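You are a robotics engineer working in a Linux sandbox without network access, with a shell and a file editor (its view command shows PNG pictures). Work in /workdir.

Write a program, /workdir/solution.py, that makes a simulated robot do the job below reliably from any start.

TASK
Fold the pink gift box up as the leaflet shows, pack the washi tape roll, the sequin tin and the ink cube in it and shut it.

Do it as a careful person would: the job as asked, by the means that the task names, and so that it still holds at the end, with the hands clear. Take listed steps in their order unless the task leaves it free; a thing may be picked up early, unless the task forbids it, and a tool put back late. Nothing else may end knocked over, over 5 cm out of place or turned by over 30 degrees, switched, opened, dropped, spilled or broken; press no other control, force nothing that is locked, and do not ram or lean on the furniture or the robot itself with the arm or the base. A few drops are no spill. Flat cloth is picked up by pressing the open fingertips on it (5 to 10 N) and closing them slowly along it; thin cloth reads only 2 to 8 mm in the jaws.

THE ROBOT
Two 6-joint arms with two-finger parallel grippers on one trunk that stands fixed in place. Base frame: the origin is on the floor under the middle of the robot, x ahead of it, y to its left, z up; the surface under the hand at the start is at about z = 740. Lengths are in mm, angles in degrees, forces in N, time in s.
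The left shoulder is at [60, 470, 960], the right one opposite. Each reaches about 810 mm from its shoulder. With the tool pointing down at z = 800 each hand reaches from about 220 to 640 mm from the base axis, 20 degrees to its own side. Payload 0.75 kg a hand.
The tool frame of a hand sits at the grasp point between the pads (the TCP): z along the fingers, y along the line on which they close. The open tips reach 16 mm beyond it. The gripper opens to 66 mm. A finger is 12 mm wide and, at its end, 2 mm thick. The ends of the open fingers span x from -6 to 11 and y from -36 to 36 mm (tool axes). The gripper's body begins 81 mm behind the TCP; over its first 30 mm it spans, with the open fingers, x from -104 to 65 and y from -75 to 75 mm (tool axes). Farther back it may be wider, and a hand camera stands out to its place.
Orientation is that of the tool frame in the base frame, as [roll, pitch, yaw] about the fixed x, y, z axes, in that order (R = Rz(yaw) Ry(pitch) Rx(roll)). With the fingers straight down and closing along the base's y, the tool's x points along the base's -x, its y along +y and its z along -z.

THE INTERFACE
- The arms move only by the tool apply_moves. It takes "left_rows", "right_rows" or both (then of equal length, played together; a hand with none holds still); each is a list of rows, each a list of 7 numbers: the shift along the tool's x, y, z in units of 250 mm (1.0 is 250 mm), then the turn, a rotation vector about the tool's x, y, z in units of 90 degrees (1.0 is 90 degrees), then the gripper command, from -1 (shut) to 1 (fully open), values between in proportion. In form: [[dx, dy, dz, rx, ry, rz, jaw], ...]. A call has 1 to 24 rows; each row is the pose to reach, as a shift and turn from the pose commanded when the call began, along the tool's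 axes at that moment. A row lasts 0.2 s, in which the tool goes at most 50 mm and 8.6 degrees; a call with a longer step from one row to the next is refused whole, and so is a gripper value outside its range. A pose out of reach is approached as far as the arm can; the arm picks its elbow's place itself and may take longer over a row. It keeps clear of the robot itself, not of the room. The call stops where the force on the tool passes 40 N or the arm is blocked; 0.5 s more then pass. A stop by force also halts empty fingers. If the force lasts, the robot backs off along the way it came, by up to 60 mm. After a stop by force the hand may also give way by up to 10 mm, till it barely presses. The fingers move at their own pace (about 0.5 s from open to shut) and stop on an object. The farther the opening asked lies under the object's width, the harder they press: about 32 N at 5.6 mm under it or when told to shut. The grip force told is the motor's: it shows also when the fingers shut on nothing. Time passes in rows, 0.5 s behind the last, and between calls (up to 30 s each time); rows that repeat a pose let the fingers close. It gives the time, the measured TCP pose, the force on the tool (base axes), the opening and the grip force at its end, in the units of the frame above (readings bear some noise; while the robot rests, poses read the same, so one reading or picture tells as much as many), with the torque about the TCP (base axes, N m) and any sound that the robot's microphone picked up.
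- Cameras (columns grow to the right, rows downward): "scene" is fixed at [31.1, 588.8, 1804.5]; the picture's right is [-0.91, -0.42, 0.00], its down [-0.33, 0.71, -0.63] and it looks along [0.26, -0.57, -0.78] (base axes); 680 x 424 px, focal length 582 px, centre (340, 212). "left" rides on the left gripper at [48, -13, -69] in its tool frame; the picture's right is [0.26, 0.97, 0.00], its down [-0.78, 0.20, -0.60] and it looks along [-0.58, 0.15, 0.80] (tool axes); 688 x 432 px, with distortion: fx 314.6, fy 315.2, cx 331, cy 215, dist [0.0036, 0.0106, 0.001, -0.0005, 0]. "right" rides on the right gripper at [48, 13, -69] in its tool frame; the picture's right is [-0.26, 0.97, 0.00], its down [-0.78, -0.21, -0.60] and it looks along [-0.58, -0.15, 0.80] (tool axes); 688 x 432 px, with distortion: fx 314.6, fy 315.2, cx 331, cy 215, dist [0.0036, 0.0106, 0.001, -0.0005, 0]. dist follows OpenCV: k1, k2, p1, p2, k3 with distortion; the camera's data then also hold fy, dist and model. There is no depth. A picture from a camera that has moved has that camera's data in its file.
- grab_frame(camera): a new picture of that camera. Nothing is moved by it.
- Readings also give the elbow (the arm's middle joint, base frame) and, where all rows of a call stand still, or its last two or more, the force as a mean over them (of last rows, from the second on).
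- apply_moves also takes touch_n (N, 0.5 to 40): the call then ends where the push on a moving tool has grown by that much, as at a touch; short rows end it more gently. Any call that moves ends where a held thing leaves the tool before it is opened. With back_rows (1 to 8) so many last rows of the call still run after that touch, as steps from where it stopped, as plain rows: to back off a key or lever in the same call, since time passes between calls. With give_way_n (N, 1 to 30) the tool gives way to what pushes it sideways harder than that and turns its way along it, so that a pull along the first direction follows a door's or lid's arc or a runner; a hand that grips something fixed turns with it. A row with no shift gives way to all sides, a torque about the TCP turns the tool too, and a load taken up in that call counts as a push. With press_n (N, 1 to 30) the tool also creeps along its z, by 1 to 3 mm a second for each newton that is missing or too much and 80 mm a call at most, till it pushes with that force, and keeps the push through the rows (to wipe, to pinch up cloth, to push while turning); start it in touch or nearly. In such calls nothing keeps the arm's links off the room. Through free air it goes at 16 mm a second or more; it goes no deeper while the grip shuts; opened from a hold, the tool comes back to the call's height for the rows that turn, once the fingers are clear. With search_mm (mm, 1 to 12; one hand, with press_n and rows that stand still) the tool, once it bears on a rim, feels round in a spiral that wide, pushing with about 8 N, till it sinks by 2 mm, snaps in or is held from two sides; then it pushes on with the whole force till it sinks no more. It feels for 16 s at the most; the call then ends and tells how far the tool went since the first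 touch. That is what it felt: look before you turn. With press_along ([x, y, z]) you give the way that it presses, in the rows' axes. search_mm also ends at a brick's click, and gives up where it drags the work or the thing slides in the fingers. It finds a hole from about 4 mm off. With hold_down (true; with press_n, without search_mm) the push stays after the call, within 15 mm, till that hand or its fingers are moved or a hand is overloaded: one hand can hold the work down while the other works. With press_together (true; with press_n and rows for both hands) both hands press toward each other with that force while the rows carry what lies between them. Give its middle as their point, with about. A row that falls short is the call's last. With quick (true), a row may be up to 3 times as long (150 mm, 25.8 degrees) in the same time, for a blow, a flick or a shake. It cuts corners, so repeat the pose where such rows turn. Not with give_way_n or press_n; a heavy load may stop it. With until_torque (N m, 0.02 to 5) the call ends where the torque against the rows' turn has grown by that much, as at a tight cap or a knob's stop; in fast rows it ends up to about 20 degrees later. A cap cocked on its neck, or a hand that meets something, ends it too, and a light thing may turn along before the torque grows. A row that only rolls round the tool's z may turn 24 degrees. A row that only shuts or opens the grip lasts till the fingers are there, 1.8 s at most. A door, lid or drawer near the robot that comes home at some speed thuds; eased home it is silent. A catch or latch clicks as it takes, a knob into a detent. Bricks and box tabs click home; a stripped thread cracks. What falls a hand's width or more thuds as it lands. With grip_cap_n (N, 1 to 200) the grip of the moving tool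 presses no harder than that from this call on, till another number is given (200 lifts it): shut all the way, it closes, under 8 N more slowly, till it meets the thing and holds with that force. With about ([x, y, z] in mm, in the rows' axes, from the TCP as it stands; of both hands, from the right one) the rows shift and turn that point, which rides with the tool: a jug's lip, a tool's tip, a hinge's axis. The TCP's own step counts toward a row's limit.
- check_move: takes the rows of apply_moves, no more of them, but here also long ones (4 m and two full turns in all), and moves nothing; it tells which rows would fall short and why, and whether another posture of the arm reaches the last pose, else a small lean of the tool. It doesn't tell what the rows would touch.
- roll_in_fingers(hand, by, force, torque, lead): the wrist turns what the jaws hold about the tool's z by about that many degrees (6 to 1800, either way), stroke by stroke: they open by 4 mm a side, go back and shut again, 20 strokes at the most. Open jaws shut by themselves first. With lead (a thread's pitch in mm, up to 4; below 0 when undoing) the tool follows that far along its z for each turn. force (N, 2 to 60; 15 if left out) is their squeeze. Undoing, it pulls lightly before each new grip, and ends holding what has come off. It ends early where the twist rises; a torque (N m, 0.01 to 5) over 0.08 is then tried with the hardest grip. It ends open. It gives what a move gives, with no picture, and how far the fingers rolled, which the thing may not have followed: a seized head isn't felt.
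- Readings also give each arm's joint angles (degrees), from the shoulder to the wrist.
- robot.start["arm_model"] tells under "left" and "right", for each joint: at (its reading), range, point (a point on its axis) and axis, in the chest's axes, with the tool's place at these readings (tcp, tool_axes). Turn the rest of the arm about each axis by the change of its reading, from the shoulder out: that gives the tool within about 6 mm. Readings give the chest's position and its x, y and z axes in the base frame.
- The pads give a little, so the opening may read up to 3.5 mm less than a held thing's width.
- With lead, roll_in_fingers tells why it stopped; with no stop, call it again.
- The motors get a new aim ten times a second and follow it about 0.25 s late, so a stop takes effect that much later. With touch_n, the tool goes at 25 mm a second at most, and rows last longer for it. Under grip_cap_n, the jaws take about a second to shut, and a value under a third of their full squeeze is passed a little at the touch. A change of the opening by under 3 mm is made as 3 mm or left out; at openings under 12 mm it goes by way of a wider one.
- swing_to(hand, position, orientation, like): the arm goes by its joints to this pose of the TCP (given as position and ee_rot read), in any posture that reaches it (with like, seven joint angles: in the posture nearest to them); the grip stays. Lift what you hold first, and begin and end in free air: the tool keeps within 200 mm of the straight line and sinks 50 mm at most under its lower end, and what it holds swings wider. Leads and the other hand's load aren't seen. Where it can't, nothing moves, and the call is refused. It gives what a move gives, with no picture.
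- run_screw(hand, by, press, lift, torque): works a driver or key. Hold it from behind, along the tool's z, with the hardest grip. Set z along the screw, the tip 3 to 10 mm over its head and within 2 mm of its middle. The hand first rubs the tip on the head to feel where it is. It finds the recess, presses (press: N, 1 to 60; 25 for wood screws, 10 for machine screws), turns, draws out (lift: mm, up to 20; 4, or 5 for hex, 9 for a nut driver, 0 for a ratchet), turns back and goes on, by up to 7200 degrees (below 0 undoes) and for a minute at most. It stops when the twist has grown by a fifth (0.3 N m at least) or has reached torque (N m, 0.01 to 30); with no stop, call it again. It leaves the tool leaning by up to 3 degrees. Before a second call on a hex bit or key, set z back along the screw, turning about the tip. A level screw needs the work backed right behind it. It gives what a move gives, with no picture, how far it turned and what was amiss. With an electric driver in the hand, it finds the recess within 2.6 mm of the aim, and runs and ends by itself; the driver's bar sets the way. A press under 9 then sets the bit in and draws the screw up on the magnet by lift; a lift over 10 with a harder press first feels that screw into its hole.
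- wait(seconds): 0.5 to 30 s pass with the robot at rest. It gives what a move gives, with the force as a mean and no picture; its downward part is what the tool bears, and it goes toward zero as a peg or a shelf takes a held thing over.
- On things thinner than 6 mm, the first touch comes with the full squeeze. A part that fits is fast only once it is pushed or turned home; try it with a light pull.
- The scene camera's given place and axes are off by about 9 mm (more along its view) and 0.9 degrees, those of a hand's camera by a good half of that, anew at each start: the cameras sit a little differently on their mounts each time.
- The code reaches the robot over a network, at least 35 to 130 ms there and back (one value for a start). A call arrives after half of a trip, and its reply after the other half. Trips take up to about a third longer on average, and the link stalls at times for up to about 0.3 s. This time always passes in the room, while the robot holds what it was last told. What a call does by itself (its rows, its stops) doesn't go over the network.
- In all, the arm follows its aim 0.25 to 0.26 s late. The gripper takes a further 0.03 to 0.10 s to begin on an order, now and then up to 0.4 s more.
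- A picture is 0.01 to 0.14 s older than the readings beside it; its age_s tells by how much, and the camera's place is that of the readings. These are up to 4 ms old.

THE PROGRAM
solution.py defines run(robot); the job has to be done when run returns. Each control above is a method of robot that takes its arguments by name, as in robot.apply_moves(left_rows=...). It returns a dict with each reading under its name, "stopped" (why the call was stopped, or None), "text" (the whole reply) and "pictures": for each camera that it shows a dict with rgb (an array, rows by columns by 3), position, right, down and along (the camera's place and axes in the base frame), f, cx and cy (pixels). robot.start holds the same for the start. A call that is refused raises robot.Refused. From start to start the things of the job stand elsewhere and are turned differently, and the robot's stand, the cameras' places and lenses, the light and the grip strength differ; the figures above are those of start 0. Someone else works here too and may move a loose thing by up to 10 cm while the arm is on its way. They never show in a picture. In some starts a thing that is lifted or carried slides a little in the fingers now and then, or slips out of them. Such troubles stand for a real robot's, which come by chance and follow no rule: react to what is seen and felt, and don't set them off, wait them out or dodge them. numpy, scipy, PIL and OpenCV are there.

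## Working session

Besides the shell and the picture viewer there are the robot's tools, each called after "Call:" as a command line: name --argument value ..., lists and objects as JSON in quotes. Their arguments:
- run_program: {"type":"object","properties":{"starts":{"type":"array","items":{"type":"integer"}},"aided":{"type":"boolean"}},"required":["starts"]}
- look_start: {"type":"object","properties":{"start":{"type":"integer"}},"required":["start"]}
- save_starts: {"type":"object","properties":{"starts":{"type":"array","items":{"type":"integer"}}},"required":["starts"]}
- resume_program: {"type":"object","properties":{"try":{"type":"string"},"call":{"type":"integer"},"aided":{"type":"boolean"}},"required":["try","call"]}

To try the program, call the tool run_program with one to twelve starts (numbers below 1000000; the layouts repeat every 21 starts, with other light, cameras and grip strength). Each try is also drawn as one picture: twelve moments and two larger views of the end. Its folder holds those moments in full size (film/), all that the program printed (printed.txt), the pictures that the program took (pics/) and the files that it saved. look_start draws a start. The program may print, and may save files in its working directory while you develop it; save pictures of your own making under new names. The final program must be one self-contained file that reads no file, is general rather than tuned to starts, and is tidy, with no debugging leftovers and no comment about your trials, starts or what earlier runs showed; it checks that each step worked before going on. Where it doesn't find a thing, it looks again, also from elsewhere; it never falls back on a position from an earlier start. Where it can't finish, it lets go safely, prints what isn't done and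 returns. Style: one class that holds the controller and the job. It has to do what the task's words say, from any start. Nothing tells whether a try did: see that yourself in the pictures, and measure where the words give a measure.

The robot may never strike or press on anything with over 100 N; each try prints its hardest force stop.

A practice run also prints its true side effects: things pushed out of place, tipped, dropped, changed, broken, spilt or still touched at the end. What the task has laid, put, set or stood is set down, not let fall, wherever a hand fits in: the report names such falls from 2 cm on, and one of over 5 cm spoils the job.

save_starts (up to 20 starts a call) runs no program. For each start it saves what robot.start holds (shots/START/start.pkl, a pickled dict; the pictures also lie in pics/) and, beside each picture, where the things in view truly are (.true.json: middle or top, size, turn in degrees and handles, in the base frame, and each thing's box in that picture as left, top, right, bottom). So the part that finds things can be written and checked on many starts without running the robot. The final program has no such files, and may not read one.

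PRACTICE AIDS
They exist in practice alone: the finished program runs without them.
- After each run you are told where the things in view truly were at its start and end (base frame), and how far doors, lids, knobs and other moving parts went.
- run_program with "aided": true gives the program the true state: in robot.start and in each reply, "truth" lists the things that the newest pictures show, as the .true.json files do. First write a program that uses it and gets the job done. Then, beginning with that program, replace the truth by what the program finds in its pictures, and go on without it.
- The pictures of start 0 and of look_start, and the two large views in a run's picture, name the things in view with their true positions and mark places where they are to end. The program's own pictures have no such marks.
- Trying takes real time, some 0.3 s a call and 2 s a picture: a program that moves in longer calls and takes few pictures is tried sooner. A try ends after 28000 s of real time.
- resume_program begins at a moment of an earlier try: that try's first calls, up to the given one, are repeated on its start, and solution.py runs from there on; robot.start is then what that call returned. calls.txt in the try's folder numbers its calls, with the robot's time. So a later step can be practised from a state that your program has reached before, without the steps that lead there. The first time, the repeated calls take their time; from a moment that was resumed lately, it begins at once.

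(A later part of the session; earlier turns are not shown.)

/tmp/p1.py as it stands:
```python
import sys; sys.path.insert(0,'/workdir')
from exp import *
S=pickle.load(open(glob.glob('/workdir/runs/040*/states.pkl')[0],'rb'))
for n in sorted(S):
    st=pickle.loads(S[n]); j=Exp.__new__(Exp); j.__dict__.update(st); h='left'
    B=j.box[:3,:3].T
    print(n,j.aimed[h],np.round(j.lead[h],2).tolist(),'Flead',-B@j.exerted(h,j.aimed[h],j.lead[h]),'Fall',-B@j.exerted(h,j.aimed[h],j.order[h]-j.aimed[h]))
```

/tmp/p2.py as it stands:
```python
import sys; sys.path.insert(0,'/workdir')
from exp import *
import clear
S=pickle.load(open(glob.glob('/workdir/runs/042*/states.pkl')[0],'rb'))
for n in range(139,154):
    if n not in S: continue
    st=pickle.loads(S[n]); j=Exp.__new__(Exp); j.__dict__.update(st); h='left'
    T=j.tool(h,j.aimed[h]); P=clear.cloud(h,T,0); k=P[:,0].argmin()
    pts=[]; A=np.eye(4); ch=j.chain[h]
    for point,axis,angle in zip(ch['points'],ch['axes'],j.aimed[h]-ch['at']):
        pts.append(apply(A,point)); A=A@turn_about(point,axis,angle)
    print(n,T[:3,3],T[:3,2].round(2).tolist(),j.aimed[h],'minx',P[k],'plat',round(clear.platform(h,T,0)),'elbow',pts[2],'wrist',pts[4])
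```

```bash
cd /workdir && for s in 0 2 4 5; do echo == $s; grep -v "^  #" runs/078_start$s/trace.txt | cut -c1-150 | sed 's/the readings are.*//; s/stopped in row/row/; s/the force on the tool passed its limit at//'; done | grep -v "^  at" | awk '{print}' | head -190
```

```text
== 0
#24 cal True [345.6  62.6  -4.8] gauge [-2.4 -1.4  0.2] offs [-0.3  0.1 -0.2  0.7  1.3  1.1] [ 1.1  0.3 -0.  -3.6  0.6 -2.8] 11s
Trying to move the box to lift the near side: row 13 (right hand):  40 N (
#39 t89 move the box to lift the near side (from 28): [400  59  -4] 
Trying to move the box to lift the near side: row 6 (left hand):  40 N (
#50 t117 move the box to lift the near side (from 39): [399  61  -3] 
#65 t142 lift the near side (from 50): [400  59  -5]  nS5(7)
#78 t176 move the box to lift the near side (from 65): [419  52   2] 
#94 t208 lift the near side (from 78): [427  48   1]  nS29(28)
#112 t239 lift the far side (from 94): [426  48   2]  fS4(4)
#132 t280 lift the far side (from 112): [410  56   0]  fS23(23)
#141 t301 stand the far side up (from 132): [406  60   1]  fS62(60)
#152 t331 move the box to stand the near side up (from 141): [429  49   4] 
#161 t351 stand the near side up (from 152): [428  51   5]  nS65(65)
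#191 t399 square the far side (from 161): [426  51   6]  fS92(92) fFE-27(-27) fBE-32(-33)
#215 t444 square the near side (from 191): [425  50   6]  nS95(95) nFE-39(-39) nBE-43(-43)
#241 t488 fold the near front ear in (from 215): [453  25   1]  nFE3(4)
#254 t521 move the box to fold the near front ear in (from 241): [427  47   5] 
#280 t566 fold the near front ear in (from 254): [440  32   6]  nFE103(103)
#293 t600 move the box to fold the near back ear in (from 280): [425  44   5] 
#317 t643 fold the near back ear in (from 293): [425  43   5]  nBE90(90)
#330 t677 move the box to fold the far front ear in (from 317): [400  48   4] 
#350 t713 fold the far front ear in (from 330): [399  47   4]  fFE92(93)
#370 t750 fold the far back ear in (from 350): [398  47   4]  fBE93(94)
#385 t783 lift the inner wall (from 370): [399  36   4]  RIM3(8)
#404 t822 lift the inner wall (from 385): [403  24   4]  RIM7(14)
Trying to move the box to lift the inner wall: row 9 (right hand):  40 N (
#415 t850 move the box to lift the inner wall (from 404): [396  44   6]  RIM8(14)
#430 t884 lift the inner wall (from 415): [399  37   6]  RIM14(19)
#447 t917 push the near side upright (from 430): [403  35   4]  nS92(92)
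#492 t975 roll the front wall over (from 447): [403  34   4]  FW91(89) RIM77(81) IN84(98) nFE102(90)
#504 t995 slide the box to raise the back wall (from 492): [414  60   0]  RIM77(81) IN84(99) BW0(-0) LID1(0) nFE102(90)
#529 t1046 raise the back wall (from 504): [406  -1   0]  RIM77(81) IN84(100) BW46(45) LID7(8) nFE102(90)
#539 t1063 slide the box to fold the near wing in (from 529): [421  32 -23]  RIM76(81) IN83(100) BW45(45) LID9(8) nFE102(90)
#552 t1096 fold the near wing in (from 539): [420  32 -23]  RIM76(80) IN83(100) nFE102(90) nW71(71)
#563 t1128 fold the far wing in (from 552): [419  33 -22]  RIM75(80) IN82(100) fW68(71) nFE102(90)
#583 t1166 square the near wing (from 563): [418  33 -23]  RIM76(80) IN85(100) fW66(71) nFE102(90) nW97(96)
#603 t1204 square the far wing (from 583): [419  33 -22]  RIM75(80) IN84(100) fW95(99) nFE102(90)
#614 t1218 slide the box to fold the flap in (from 603): [414  11   0]  RIM74(80) IN83(100) BW45 LID5(6) nFE102(90)
#625 t1249 fold the flap in (from 614): [414  10   1]  RIM75(81) IN83(100) BW41 LID7(8) FLAP66(62) nFE102(90)
#631 t1260 slide the box to pack it (from 625): [395  25 -12]  RIM74(81) IN83(100) BW42(40) LID6(8) FLAP67(62) nFE102(90)
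#636 t1269 let go of the box (from 631): [395  25 -12]  RIM75(80) IN84(99) BW37(38) LID8(8) FLAP66(62) nFE102(90)
#662 t1306 pack the washi tape roll (from 636): [395  25 -12]  RIM75(80) IN84(99) nFE102(90)
   packed {'wash': array([-22.5, -24. ])} true {'wash': array([-24.3, -26.7,  13. ]), 'sequ': array([ 112.3, -373.1,   10. ]), 'ink ': array([ 190.4, 
#685 t1340 pack the sequin tin (from 662): [397  25 -12]  RIM75(80) IN84(99) nFE102(90)
   packed {'wash': array([-22.6, -26.9]), 'sequ': array([41.7, 13.8])} true {'wash': array([-24.6, -27.2,  13. ]), 'sequ': array([37.2,  9.4, 13. ]), 
#713 t1379 pack the ink cube (from 685): [398  25 -12]  RIM75(80) IN84(99) nFE102(90)
   packed {'wash': array([-22., -24.]), 'sequ': array([40.3, 13.1]), 'ink ': array([-29.4,  35.4])} true {'wash': array([-24.9, -27.2,  13. ]), 'sequ'
== 2
#24 cal True [450.    4.3  -8.8] gauge [6.  2.3 0.2] offs [-1.3 -0.7  1.   2.8 -1.7 -0.2] [-1.1 -0.1 -0.3  3.6 -1.4 -1.4] 8s
Trying to move the box to lift the near side: row 9 (right hand):  40 N (
#39 t87 move the box to lift the near side (from 28): [429  27  -2] 
Trying to move the box to lift the near side: row 7 (right hand):  40 N (
#50 t116 move the box to lift the near side (from 39): [416  42   2] 
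#66 t142 lift the near side (from 50): [422  39   1]  nS4(7)
#86 t178 lift the near side (from 66): [428  36   0]  IN4(-0) nS23(28)
#99 t212 move the box to lift the far side (from 86): [415  48   4]  nS33(28)
#115 t242 lift the far side (from 99): [412  48   6]  fS3(6) nS23(28)
#135 t282 lift the far side (from 115): [403  49   7]  fS18(24) nS23(28)
#144 t303 stand the far side up (from 135): [398  47   7]  IN4(-0) fS59(60) nS23(28)
#157 t336 move the box to stand the near side up (from 144): [427  44   6]  IN5(-0) nS22(28)
#166 t356 stand the near side up (from 157): [427  49   7]  IN4(-0) nS66(66)
#199 t408 square the far side (from 166): [425  48   7]  fS92(92) fFE-26(-26) fBE-32(-31)
#220 t449 square the near side (from 199): [431  49   5]  nS78(77) nFE1(1) nBE-2(-1)
#242 t492 square the near side (from 220): [435  48   3]  nS80(79) nFE1(1) nBE-2(-1)
Trying to square the near side: row 5 (left hand):  40 N (
#258 t526 square the near side (from 242): [468  44  -3]  nS81(81) nFE-9(-8) nBE-8(-8)
#271 t561 move the box to square the near side (from 258): [434  46   0] 
#284 t594 move the box to square the near side (from 271): [426  48   4] 
Trying to square the near side: row 4 (left hand):  42 N (
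#300 t628 square the near side (from 284): [454  56  -2]  nS85(85) nFE-17(-14) nBE-14(-14)
#313 t661 move the box to fold the near front ear in (from 300): [433  49   2] 
== 4
#24 cal True [367.2  32.4  14.6] gauge [1.2 5.4 0.6] offs [-0.6 -0.2  0.4 -1.3  1.2 -0.1] [ 2.   0.8 -0.8 -3.8 -1.8  3.3] 13s
#41 t97 move the box to lift the near side (from 28): [400  40  11] 
#54 t132 move the box to lift the near side (from 41): [402  41   9] 
#72 t164 lift the near side (from 54): [404  39   8]  nS3(7)
#92 t202 lift the near side (from 72): [411  36   8]  nS24(28)
#110 t236 lift the far side (from 92): [408  35   9]  fS2(3)
#131 t278 lift the far side (from 110): [400  35  11]  LID4(0) fS17(19)
#144 t313 move the box to lift the far side (from 131): [400  38  10] 
#153 t335 stand the far side up (from 144): [397  38  10]  fS61(60)
#166 t369 move the box to stand the near side up (from 153): [424  42   7] 
#175 t391 stand the near side up (from 166): [426  47   8]  nS65(65)
#205 t441 square the far side (from 175): [424  46   8]  fS91(92) fFE-25(-25) fBE-29(-30)
#236 t494 square the near side (from 205): [424  46   8]  nS89(89) nFE-18(-18) nBE-16(-18)
#258 t536 fold the near front ear in (from 236): [423  46   8]  nFE93(92) nBE-14(-18)
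#284 t583 fold the near back ear in (from 258): [425  45   8]  nBE87(90)
#297 t618 move the box to fold the far front ear in (from 284): [401  48   6] 
#325 t667 fold the far front ear in (from 297): [398  48   7]  fFE94(96)
#347 t708 fold the far back ear in (from 325): [398  47   6]  fBE93(94)
#362 t742 lift the inner wall (from 347): [403  34   6]  RIM8(3) IN1(10)
#380 t780 lift the inner wall (from 362): [405  17   6]  RIM19(3) IN4(25)
Trying to move the box to roll the front wall over: row 6 (right hand):  40 N (
#391 t808 move the box to roll the front wall over (from 380): [401  32   6]  RIM19(3) IN4(25) LID4(0)
#404 t843 move the box to roll the front wall over (from 391): [399  45   7]  RIM21(3) IN7(25)
#424 t878 push the near side upright (from 404): [406  44   4]  RIM20(3) IN7(25) nS89(89)
#473 t944 roll the front wall over (from 424): [399  45   5]  FW49(50) RIM41(32) IN70(78)
#525 t1012 roll the front wall over (from 473): [396  43   5]  FW45(43) RIM4(21) IN97(76)
Trying to roll the front wall over: row 3 (left hand):  43 N (
#554 t1058 roll the front wall over (from 525): [397  55   4]  FW52(52) RIM51(46) IN72(76)
#595 t1115 roll the front wall over (from 554): [396  55   4]  FW52(52) RIM44(46) IN77(76)
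#615 t1152 push the near side upright (from 595): [401  51   2]  nS89(89)
== 5
#24 cal True [479.1  29.1 -25.7] gauge [ 5.1 -4.9 -0.7] offs [ 0.1  0.1 -0.4  1.6 -2.   0.7] [-0.7 -0.2  0.3  0.1 -0.5 -1.9] 8s
#41 t90 move the box to lift the near side (from 28): [438  57  -4] 
#54 t122 move the box to lift the near side (from 41): [426  56   0] 
#69 t148 lift the near side (from 54): [433  54  -2]  nS8(8)
#82 t182 move the box to lift the near side (from 69): [422  52   2] 
#101 t215 lift the near side (from 82): [430  49   1]  nS28(28)
#114 t248 move the box to lift the far side (from 101): [417  52   3] 
#132 t280 lift the far side (from 114): [414  51   5]  fS7(6)
#152 t319 lift the far side (from 132): [403  56   3]  fS25(25)
#161 t338 stand the far side up (from 152): [396  58   3]  fS55(57)
#172 t366 move the box to stand the near side up (from 161): [429  49   4] 
#181 t386 stand the near side up (from 172): [431  47   5]  IN4(-0) nS64(65)
#211 t433 square the far side (from 181): [431  47   6]  fS91(91) fFE-26(-25) fBE-30(-30)
Trying to square the near side: row 3 (left hand):  40 N (
#231 t471 square the near side (from 211): [449  46   1]  nS79(80) nFE2(2) nBE-2(-1)
#244 t505 move the box to square the near side (from 231): [426  46   2] 
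Trying to square the near side: row 4 (left hand):  40 N (
#260 t537 square the near side (from 244): [453  52  -4]  nS83(83) nFE-10(-10) nBE-10(-10)
#273 t571 move the box to square the near side (from 260): [436  51   1] 
Trying to square the near side: row 4 (left hand):  41 N (
#290 t605 square the near side (from 273): [460  60  -5]  nS86(86) nFE-16(-15) nBE-15(-15)
#303 t639 move the box to square the near side (from 290): [434  50   2] 
Trying to square the near side: row 4 (left hand):  40 N (
#320 t672 square the near side (from 303): [452  58  -2]  nS89(90) nFE-30(-31) nBE-34(-33)
#333 t707 move the box to fold the near front ear in (from 320): [436  51   2] 
#358 t748 fold the near front ear in (from 333): [436  50   2]  nFE94(95)
#383 t792 fold the near back ear in (from 358): [437  51   2]  nBE95(94)
#396 t826 move the box to fold the far front ear in (from 383): [404  46   4] 
#416 t862 fold the far front ear in (from 396): [403  46   4]  fFE94(94)
#437 t899 fold the far back ear in (from 416): [404  46   4]  fBE93(93)
#456 t935 lift the inner wall (from 437): [406  38   4]  RIM8(6) IN3(4)
#472 t970 lift the inner wall (from 456): [408  24   3]  RIM16(8) IN5(14)
Trying to move the box to roll the front wall over: row 8 (right hand):  40 N (
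#483 t997 move the box to roll the front wall over (from 472): [402  38   5]  RIM16(8) IN6(14)
#534 t1059 roll the front wall over (from 483): [401  46   5]  FW88(89) RIM59(82) IN100(97) nFE94(90)
#545 t1078 slide the box to raise the back wall (from 534): [417  59   0]  RIM64(83) BW1(-0) LID-1(-0) nFE94(90)
#573 t1130 raise the back wall (from 545): [407   0   1]  RIM63(85) BW54 LID-3(8) FLAP4(-2) nFE94(90)
#580 t1143 slide the box to fold the near wing in (from 573): [422  32 -24]  RIM65(85) IN100(96) BW55 LID-4(8) FLAP3(-2) nFE94(90)
#592 t1175 fold the near wing in (from 580): [421  32 -24]  RIM64(85) LID-4(4) nFE94(90) nW65(70)
#608 t1211 fold the far wing in (from 592): [423  33 -24]  RIM63(86) fW67(70) nFE94(90)
#629 t1251 square the near wing (from 608): [422  33 -24]  RIM66(87) IN100(94) nFE94(90) nW95(97)
#649 t1288 square the far wing (from 629): [422  32 -24]  RIM65(87) IN99(93) fW98(99) nFE94(90)
#656 t1298 slide the box to fold the flap in (from 649): [411  11   0] ERR[0.7 2.8 0.1] RIM63(87) BW44 LID7(7) nFE94(90)
#669 t1330 fold the flap in (from 656): [410   7   1] ERR[ 0.7 -2.8  0.4] FW85(90) RIM66(88) IN100(93) BW46 LID3(7) FLAP65(62) nFE94(90)
#676 t1342 slide the box to pack it (from 669): [394  25 -12] ERR[-0.5 -4.5  0.2] FW82(90) RIM66(88) IN100(93) BW52 LID-2(7) FLAP66(62) nFE94(90)
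#681 t1351 let go of the box (from 676): [394  30 -12]  RIM65(87) IN99(92) BW39(38) LID6(7) nFE94(90)
```

```bash
cd /workdir && ls && wc -l p1.py p2.py dev2.py main.py
```

```text
V.pkl
__pycache__
an1.pkl
an1.py
an2.py
an3.py
an4.py
an5.py
build.sh
clear.py
core.py
dev.py
dev2.py
dry.py
dry2.py
e022.py
exp.py
f1.py
f2.py
f3.py
f4.py
f5.py
feas.py
geo.py
it.py
job.py
job_075.py
job_table_order.py
kin.py
lg.py
main.py
off.py
old_solution_075.py
p1.py
p2.py
pics
reach.py
rect.py
runs
s_ears.py
sheet.py
shots
solution.py
st_cal.pkl
start0
t1.py
t2.py
t3.py
tab.py
tab2.py
tmpl.py
top.py
v
vis.py
vt.py
vt2.py
vt3.py
   619 p1.py
  1080 p2.py
    90 dev2.py
  1699 main.py
  3488 total
```

```bash
cd /workdir && sed -n 1,330p p1.py
```

```text
"""Folds the pink gift box, packs the tape roll, the tin and the ink cube in it and shuts it.

The hand cameras are calibrated on the flat blank. From then on the robot fits a model
of the folded card to new pictures after every step and takes the first step of the
leaflet that the pictures show to be unfinished. Lengths are in mm, angles in degrees.
"""
import re
from collections import Counter, namedtuple

import cv2
import numpy as np
from scipy.ndimage import map_coordinates
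from scipy.optimize import least_squares
from scipy.spatial.transform import Rotation

HANDS = ("left", "right")
OTHER = {"left": "right", "right": "left"}
SIGN = {"left": 1, "right": -1}
X, Y, Z = np.eye(3)
TABLE_Z = 740.0

# ---------------------------------------------------------------- poses


def sin(degrees):
    return np.sin(np.radians(degrees))


def cos(degrees):
    return np.cos(np.radians(degrees))


def unit(v):
    v = np.asarray(v, float)
    return v / np.maximum(np.linalg.norm(v, axis=-1, keepdims=True), 1e-9)


def rot(axis, degrees=1.0):
    """Rotation about an axis, or by a rotation vector in degrees."""
    return cv2.Rodrigues(np.radians(np.asarray(axis, float) * degrees))[0]


def rotvec(R):
    return Rotation.from_matrix(R).as_rotvec(degrees=True)


def pose(p=(0, 0, 0), R=np.eye(3)):
    T = np.eye(4)
    T[:3, :3], T[:3, 3] = R, p
    return T


def inv(T):
    return pose(-T[:3, :3].T @ T[:3, 3], T[:3, :3].T)


def apply(T, points):
    return np.asarray(points, float) @ T[:3, :3].T + T[:3, 3]


def turn_about(point, axis, degrees):
    R = rot(axis, degrees)
    return pose(point - R @ point, R)


def shifted(T, shift):
    return pose(shift) @ T


def backed(T, distance):
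    """A tool pose drawn back along the fingers."""
    return T @ pose((0, 0, -distance))


def nudged(T, change):
    """A pose shifted and turned in place by a 6-vector."""
    return pose(T[:3, 3] + change[:3], rot(change[3:6]) @ T[:3, :3])


def blend(A, B, u):
    R = A[:3, :3] @ rot(rotvec(A[:3, :3].T @ B[:3, :3]) * u)
    return pose(A[:3, 3] + (B[:3, 3] - A[:3, 3]) * u, R)


def gap(A, B):
    """Distance and angle between two poses."""
    return np.linalg.norm(A[:3, 3] - B[:3, 3]), np.linalg.norm(rotvec(A[:3, :3].T @ B[:3, :3]))


def on_table(x, y, yaw):
    return pose((x, y, TABLE_Z), rot(Z, yaw))


def place_of(T):
    return np.r_[T[:2, 3], rotvec(T[:3, :3])[2]]


# ---------------------------------------------------------------- arms and hands

JOINTS = [0, 1, 3, 4, 5, 6]
STICTION = np.array([0.13, 0.8, 0.45, 0.2, 0.2, 0.2])  # how far a joint rests short of its order
STIFFNESS = np.array([90, 265, 227, 25, 37, 20.0])  # N m per radian
TIP = 16.3
FULL_GRIP = {"grip_cap_n": 200}
MOUNT = {
    "left": pose((47.7, -12.5, -70.2), np.transpose(
        [(.2556, .9668, .0005), (-.7757, .2056, -.5967), (-.5770, .1521, .8025)])),
    "right": pose((47.7, 12.7, -69.0), np.transpose(
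        [(-.2571, .9664, 0), (-.7757, -.2063, -.5964), (-.5764, -.1533, .8027)])),
}

# A point of a path: the tool's pose (or joint angles to swing to), the force to exert there,
# the opening, and the least and most that the motors are to press down.
Stop = namedtuple("Stop", "pose load jaw firm", defaults=((), None, None))


def arm_chain(start, hand):
    model = start["arm_model"][hand]
    chest = pose(start["chest position"], np.array(start["chest axes"]).T)
    tool = Rotation.from_matrix(np.array(model["tool_axes"]).T).as_matrix()
    limits = np.array(model["range"])[JOINTS] + [3, -3]
    limits[2, 0] = 19.0
    return dict(at=np.array(model["at"])[JOINTS], limits=limits,
                points=apply(chest, np.array(model["point"])[JOINTS]),
                axes=unit(np.array(model["axis"])[JOINTS] @ chest[:3, :3].T),
                tool=chest @ pose(model["tcp"], tool))


def forward(chain, q):
    """The tool's pose and its Jacobian (mm and rad, per rad) at joint angles q."""
    T, points, axes = np.eye(4), [], []
    for point, axis, angle in zip(chain["points"], chain["axes"], q - chain["at"]):
        points.append(apply(T, point))
        axes.append(T[:3, :3] @ axis)
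        T = T @ turn_about(point, axis, angle)
    T = T @ chain["tool"]
    return T, np.vstack([np.cross(axes, T[:3, 3] - points).T, np.transpose(axes)])


def inverse(chain, goal, q):
    """Joint angles near q for a tool pose, and by how much they miss it."""
    weight = np.array([1, 1, 1, 200, 200, 200.0])
    for _ in range(60):
        T, J = forward(chain, q)
        error = np.r_[goal[:3, 3] - T[:3, 3], np.radians(rotvec(goal[:3, :3] @ T[:3, :3].T))] * weight
        if np.linalg.norm(error) < 0.02:
            break
        J = J * weight[:, None]
        step = np.degrees(np.linalg.solve(J.T @ J + 9 * np.eye(6), J.T @ error))
        q = np.clip(q + step * min(1, 15 / np.abs(step).max()), *chain["limits"].T)
    return q, np.linalg.norm(error)


def aim(heading, lean, roll=0.0):
    """Fingers down, leaned towards a heading; at roll 0 the camera trails."""
    return rot(Z, heading) @ rot(Y, -lean) @ np.diag([-1.0, 1, -1]) @ rot(Z, roll)


def tool_axes(fingers, closing, back):
    """The tool's axes from where the fingers point and close; the camera is on the side of back."""
    z = unit(fingers)
    x = unit(np.cross(closing, z))
    x = x if x @ back > 0 else -x
    return np.transpose([x, np.cross(z, x), z])


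def placed(R, on_tool, point):
    """The tool pose that brings a point of the tool to a point."""
    return pose(np.asarray(point, float) - R @ on_tool, R)


def finger_at(R, point, side=0.0):
    """The tool pose that puts a fingertip, so far off the tool's middle, at a point."""
    return placed(R, (3, side, TIP), point)


def viewpoint(hand, target, R, distance):
    """The tool pose that shows a target in the part of the picture that the fingers leave clear."""
    return placed(R, MOUNT[hand][:3, 3] + distance * unit([-0.36, 0.1 * SIGN[hand], 0.93]), target)


def finger_points(sides=(-1, 1)):
    """Points on the shut fingers, or on one, in the tool frame; the first is the middle of the tips."""
    return np.array([(3, 0, TIP)] + [
        (x, side * y, TIP - u) for u in range(0, 40, 2) for side in sides
        for x in (-2 - 0.19 * u, 8.1 + 0.21 * u) for y in (0.3, 1.6 + 0.43 * u)])


def finger_outline(opening):
    """Points, directions and outward normals of the fingers' outline near the tips."""
    points, along, outward = [], [], []
    for s in (-1, 1):
        y = s * (opening / 2 + 0.3)
        for u in np.arange(2.0, 24, 2):
            points += [(-2 - 0.19 * u, y, TIP - u), (8.1 + 0.21 * u, y + s * (1.3 + 0.43 * u), TIP - u)]
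            along += [(-0.19, 0, -1), (0.21, s * 0.43, -1)]
            outward += [-X, X]
        for x in np.linspace(0, 6, 8):
            points.append((x, y, TIP))
            along.append(X)
            outward.append(Z)
    return np.array(points), np.array(along), np.array(outward)


def hand_spheres(hand, opening):
    """Spheres (x, y, z, radius) that fill out a gripper in its tool frame; twelve are the fingers."""
    fingers = [(3, side * (opening / 2 + 0.8 + 0.215 * u), TIP - u, 4 + 0.2 * u)
               for side in (-1, 1) for u in (4, 13, 24, 38, 56, 80)]
    return np.array(fingers + [(5, y, -104, 29) for y in (-34, 0, 34)] + [
        (-78, 0, -108, 31), (-45, 0, -108, 31), (50, MOUNT[hand][1, 3], -83, 20),
        (0, 0, -150, 36), (0, 0, -200, 40)])


def room_distance(points):
    """How far points are from the robot's platform, the leaflet's place and the things on the right."""
    x, y, z = points.T
    height = z - TABLE_Z
    return np.min([np.hypot(np.maximum(x - 205, 0), np.maximum(height - 90, 0)),
                   0.87 * (600 + 0.57 * height - x),
                   np.hypot(np.maximum(y + 240, 0), np.maximum(height - 24, 0)),
                   np.hypot(np.maximum(y + 400, 0), np.maximum(height - 75, 0)),
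                   np.linalg.norm(np.maximum([560 - x, y + 390, height - 185], 0), axis=0)], 0)


# ---------------------------------------------------------------- the box
# Box frame: origin on the table under the middle of the floor, y towards the
# front wall, x towards the far side wall.

CARD = 3.0


def both_halves(half):
    return half + [(-x, y) for x, y in half[::-1]]


def box_panels():
    """name: (parent, point on the crease, crease axis, flat outline)."""
    panels = {
        "floor": (None, None, None, both_halves([(81.5, -71.5), (81.5, 71.5)])),
        "front": ("floor", (0, 71.5), X, both_halves([(83, 71.5), (83, 116.8)])),
        "rim": ("front", (0, 116.8), X, both_halves([(79, 116.8), (79, 123.3)])),
        "inner": ("rim", (0, 123.3), X, both_halves(
            [(79, 123.3), (76.7, 166.3), (64, 166.3), (62, 168.8), (28, 168.8), (26, 166.3)])),
        "back": ("floor", (0, -71.5), -X, both_halves([(81.5, -116.6), (81.5, -71.5)])),
        "lid": ("back", (0, -116.6), -X, both_halves([(77.8, -249.8), (77.8, -116.6)])),
        "flap": ("lid", (0, -249.8), -X, both_halves([(60.5, -285.5), (72.5, -249.8)])),
    }
    for side, s in (("far", 1), ("near", -1)):
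        for name, parent, point, axis, outline in (
            ("side", "floor", (81.5, 0), -s * Y,
             [(81.5, -68.2), (126.6, -68.2), (126.6, 68.2), (81.5, 68.2)]),
            ("front ear", side + " side", (0, 68.2), X,
             [(85.5, 68.2), (124.6, 68.2), (124.6, 106.8), (115.6, 126.8), (85.5, 126.8)]),
            ("back ear", side + " side", (0, -68.2), -X,
             [(85.5, -120), (114.5, -120), (124.6, -101), (124.6, -68.2), (85.5, -68.2)]),
            ("wing", "lid", (77.1, 0), -s * Y,
             [(77.1, -243), (114, -228.5), (114, -165), (106.5, -148.5), (98, -136), (86.5, -125.8),
              (77.1, -122.5)]),
        ):
            panels[side + " " + name] = (parent, (s * point[0], point[1]), axis,
                                         [(s * x, y) for x, y in outline][::s])
    return panels


def half_planes(outline):
    """The sides of an outline's convex hull, as rows (a, b, c) with a x + b y + c > 0 outside."""
    hull = cv2.convexHull(np.float32(outline))[:, 0].astype(float)
    out = unit(np.roll(hull, -1, 0) - hull) @ [[0, -1], [1, 0]]
    return np.resize(np.c_[out, -(hull * out).sum(1)], (7, 3))


PANELS = box_panels()
NAMES = list(PANELS)
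CREASES = NAMES[1:]
FLAT = dict.fromkeys(CREASES, 0.0)
BOUNDS = np.array([half_planes(panel[3]) for panel in PANELS.values()])
CORNERS = [np.c_[panel[3], np.full(len(panel[3]), CARD / 2)] for panel in PANELS.values()]


def beyond(name, points):
    """How far points of the flat blank lie outside a panel."""
    bounds = BOUNDS[NAMES.index(name)]
    return (points[..., :2] @ bounds[:, :2].T + bounds[:, 2]).max(-1)


def panel_poses(angles):
    """For each panel, the map from the flat blank into the folded box frame."""
    poses = {"floor": np.eye(4)}
    for name in CREASES:
        parent, point, axis, _ = PANELS[name]
        poses[name] = poses[parent] @ turn_about(np.r_[point, CARD / 2], axis, angles[name])
    return poses


def stacked(angles):
    return np.array(list(panel_poses(angles).values()))


def card_distance(poses, points):
    """How far points in the box frame are from the card."""
    nearest = np.full(len(points), np.inf)
    for name, T in poses.items():
        local = apply(inv(T), points)
        over = np.abs(local[:, 2] - CARD / 2) - CARD / 2
        nearest = np.minimum(nearest, np.hypot(np.maximum(beyond(name, local), 0), np.maximum(over, 0)))
    return nearest


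def sprung_back(top):
    """The angle at which a crease rests after it was held at an angle."""
    return 0.655 * (top - 11)


def outline_points(step=4.0):
    """Points on the panels' rims: their panel, place, direction, and whether on a crease."""
    samples = []
    for index, (name, corners) in enumerate(zip(NAMES, CORNERS)):
        parent = PANELS[name][0]
        kin = [n for n, panel in PANELS.items() if panel[0] == name or n == parent]
        for a, b in zip(corners, np.roll(corners, -1, 0)):
            along = unit(b - a)
            for u in np.arange(2.5, np.linalg.norm(b - a) - 2, step):
                joined = [n for n in kin if beyond(n, a + along * u + np.cross(along, Z)) <= 0]
                if parent not in joined:
                    samples.append((index, a + along * u, along, bool(joined)))
    return [np.array(column) for column in zip(*samples)]


OUTLINE = outline_points()
```

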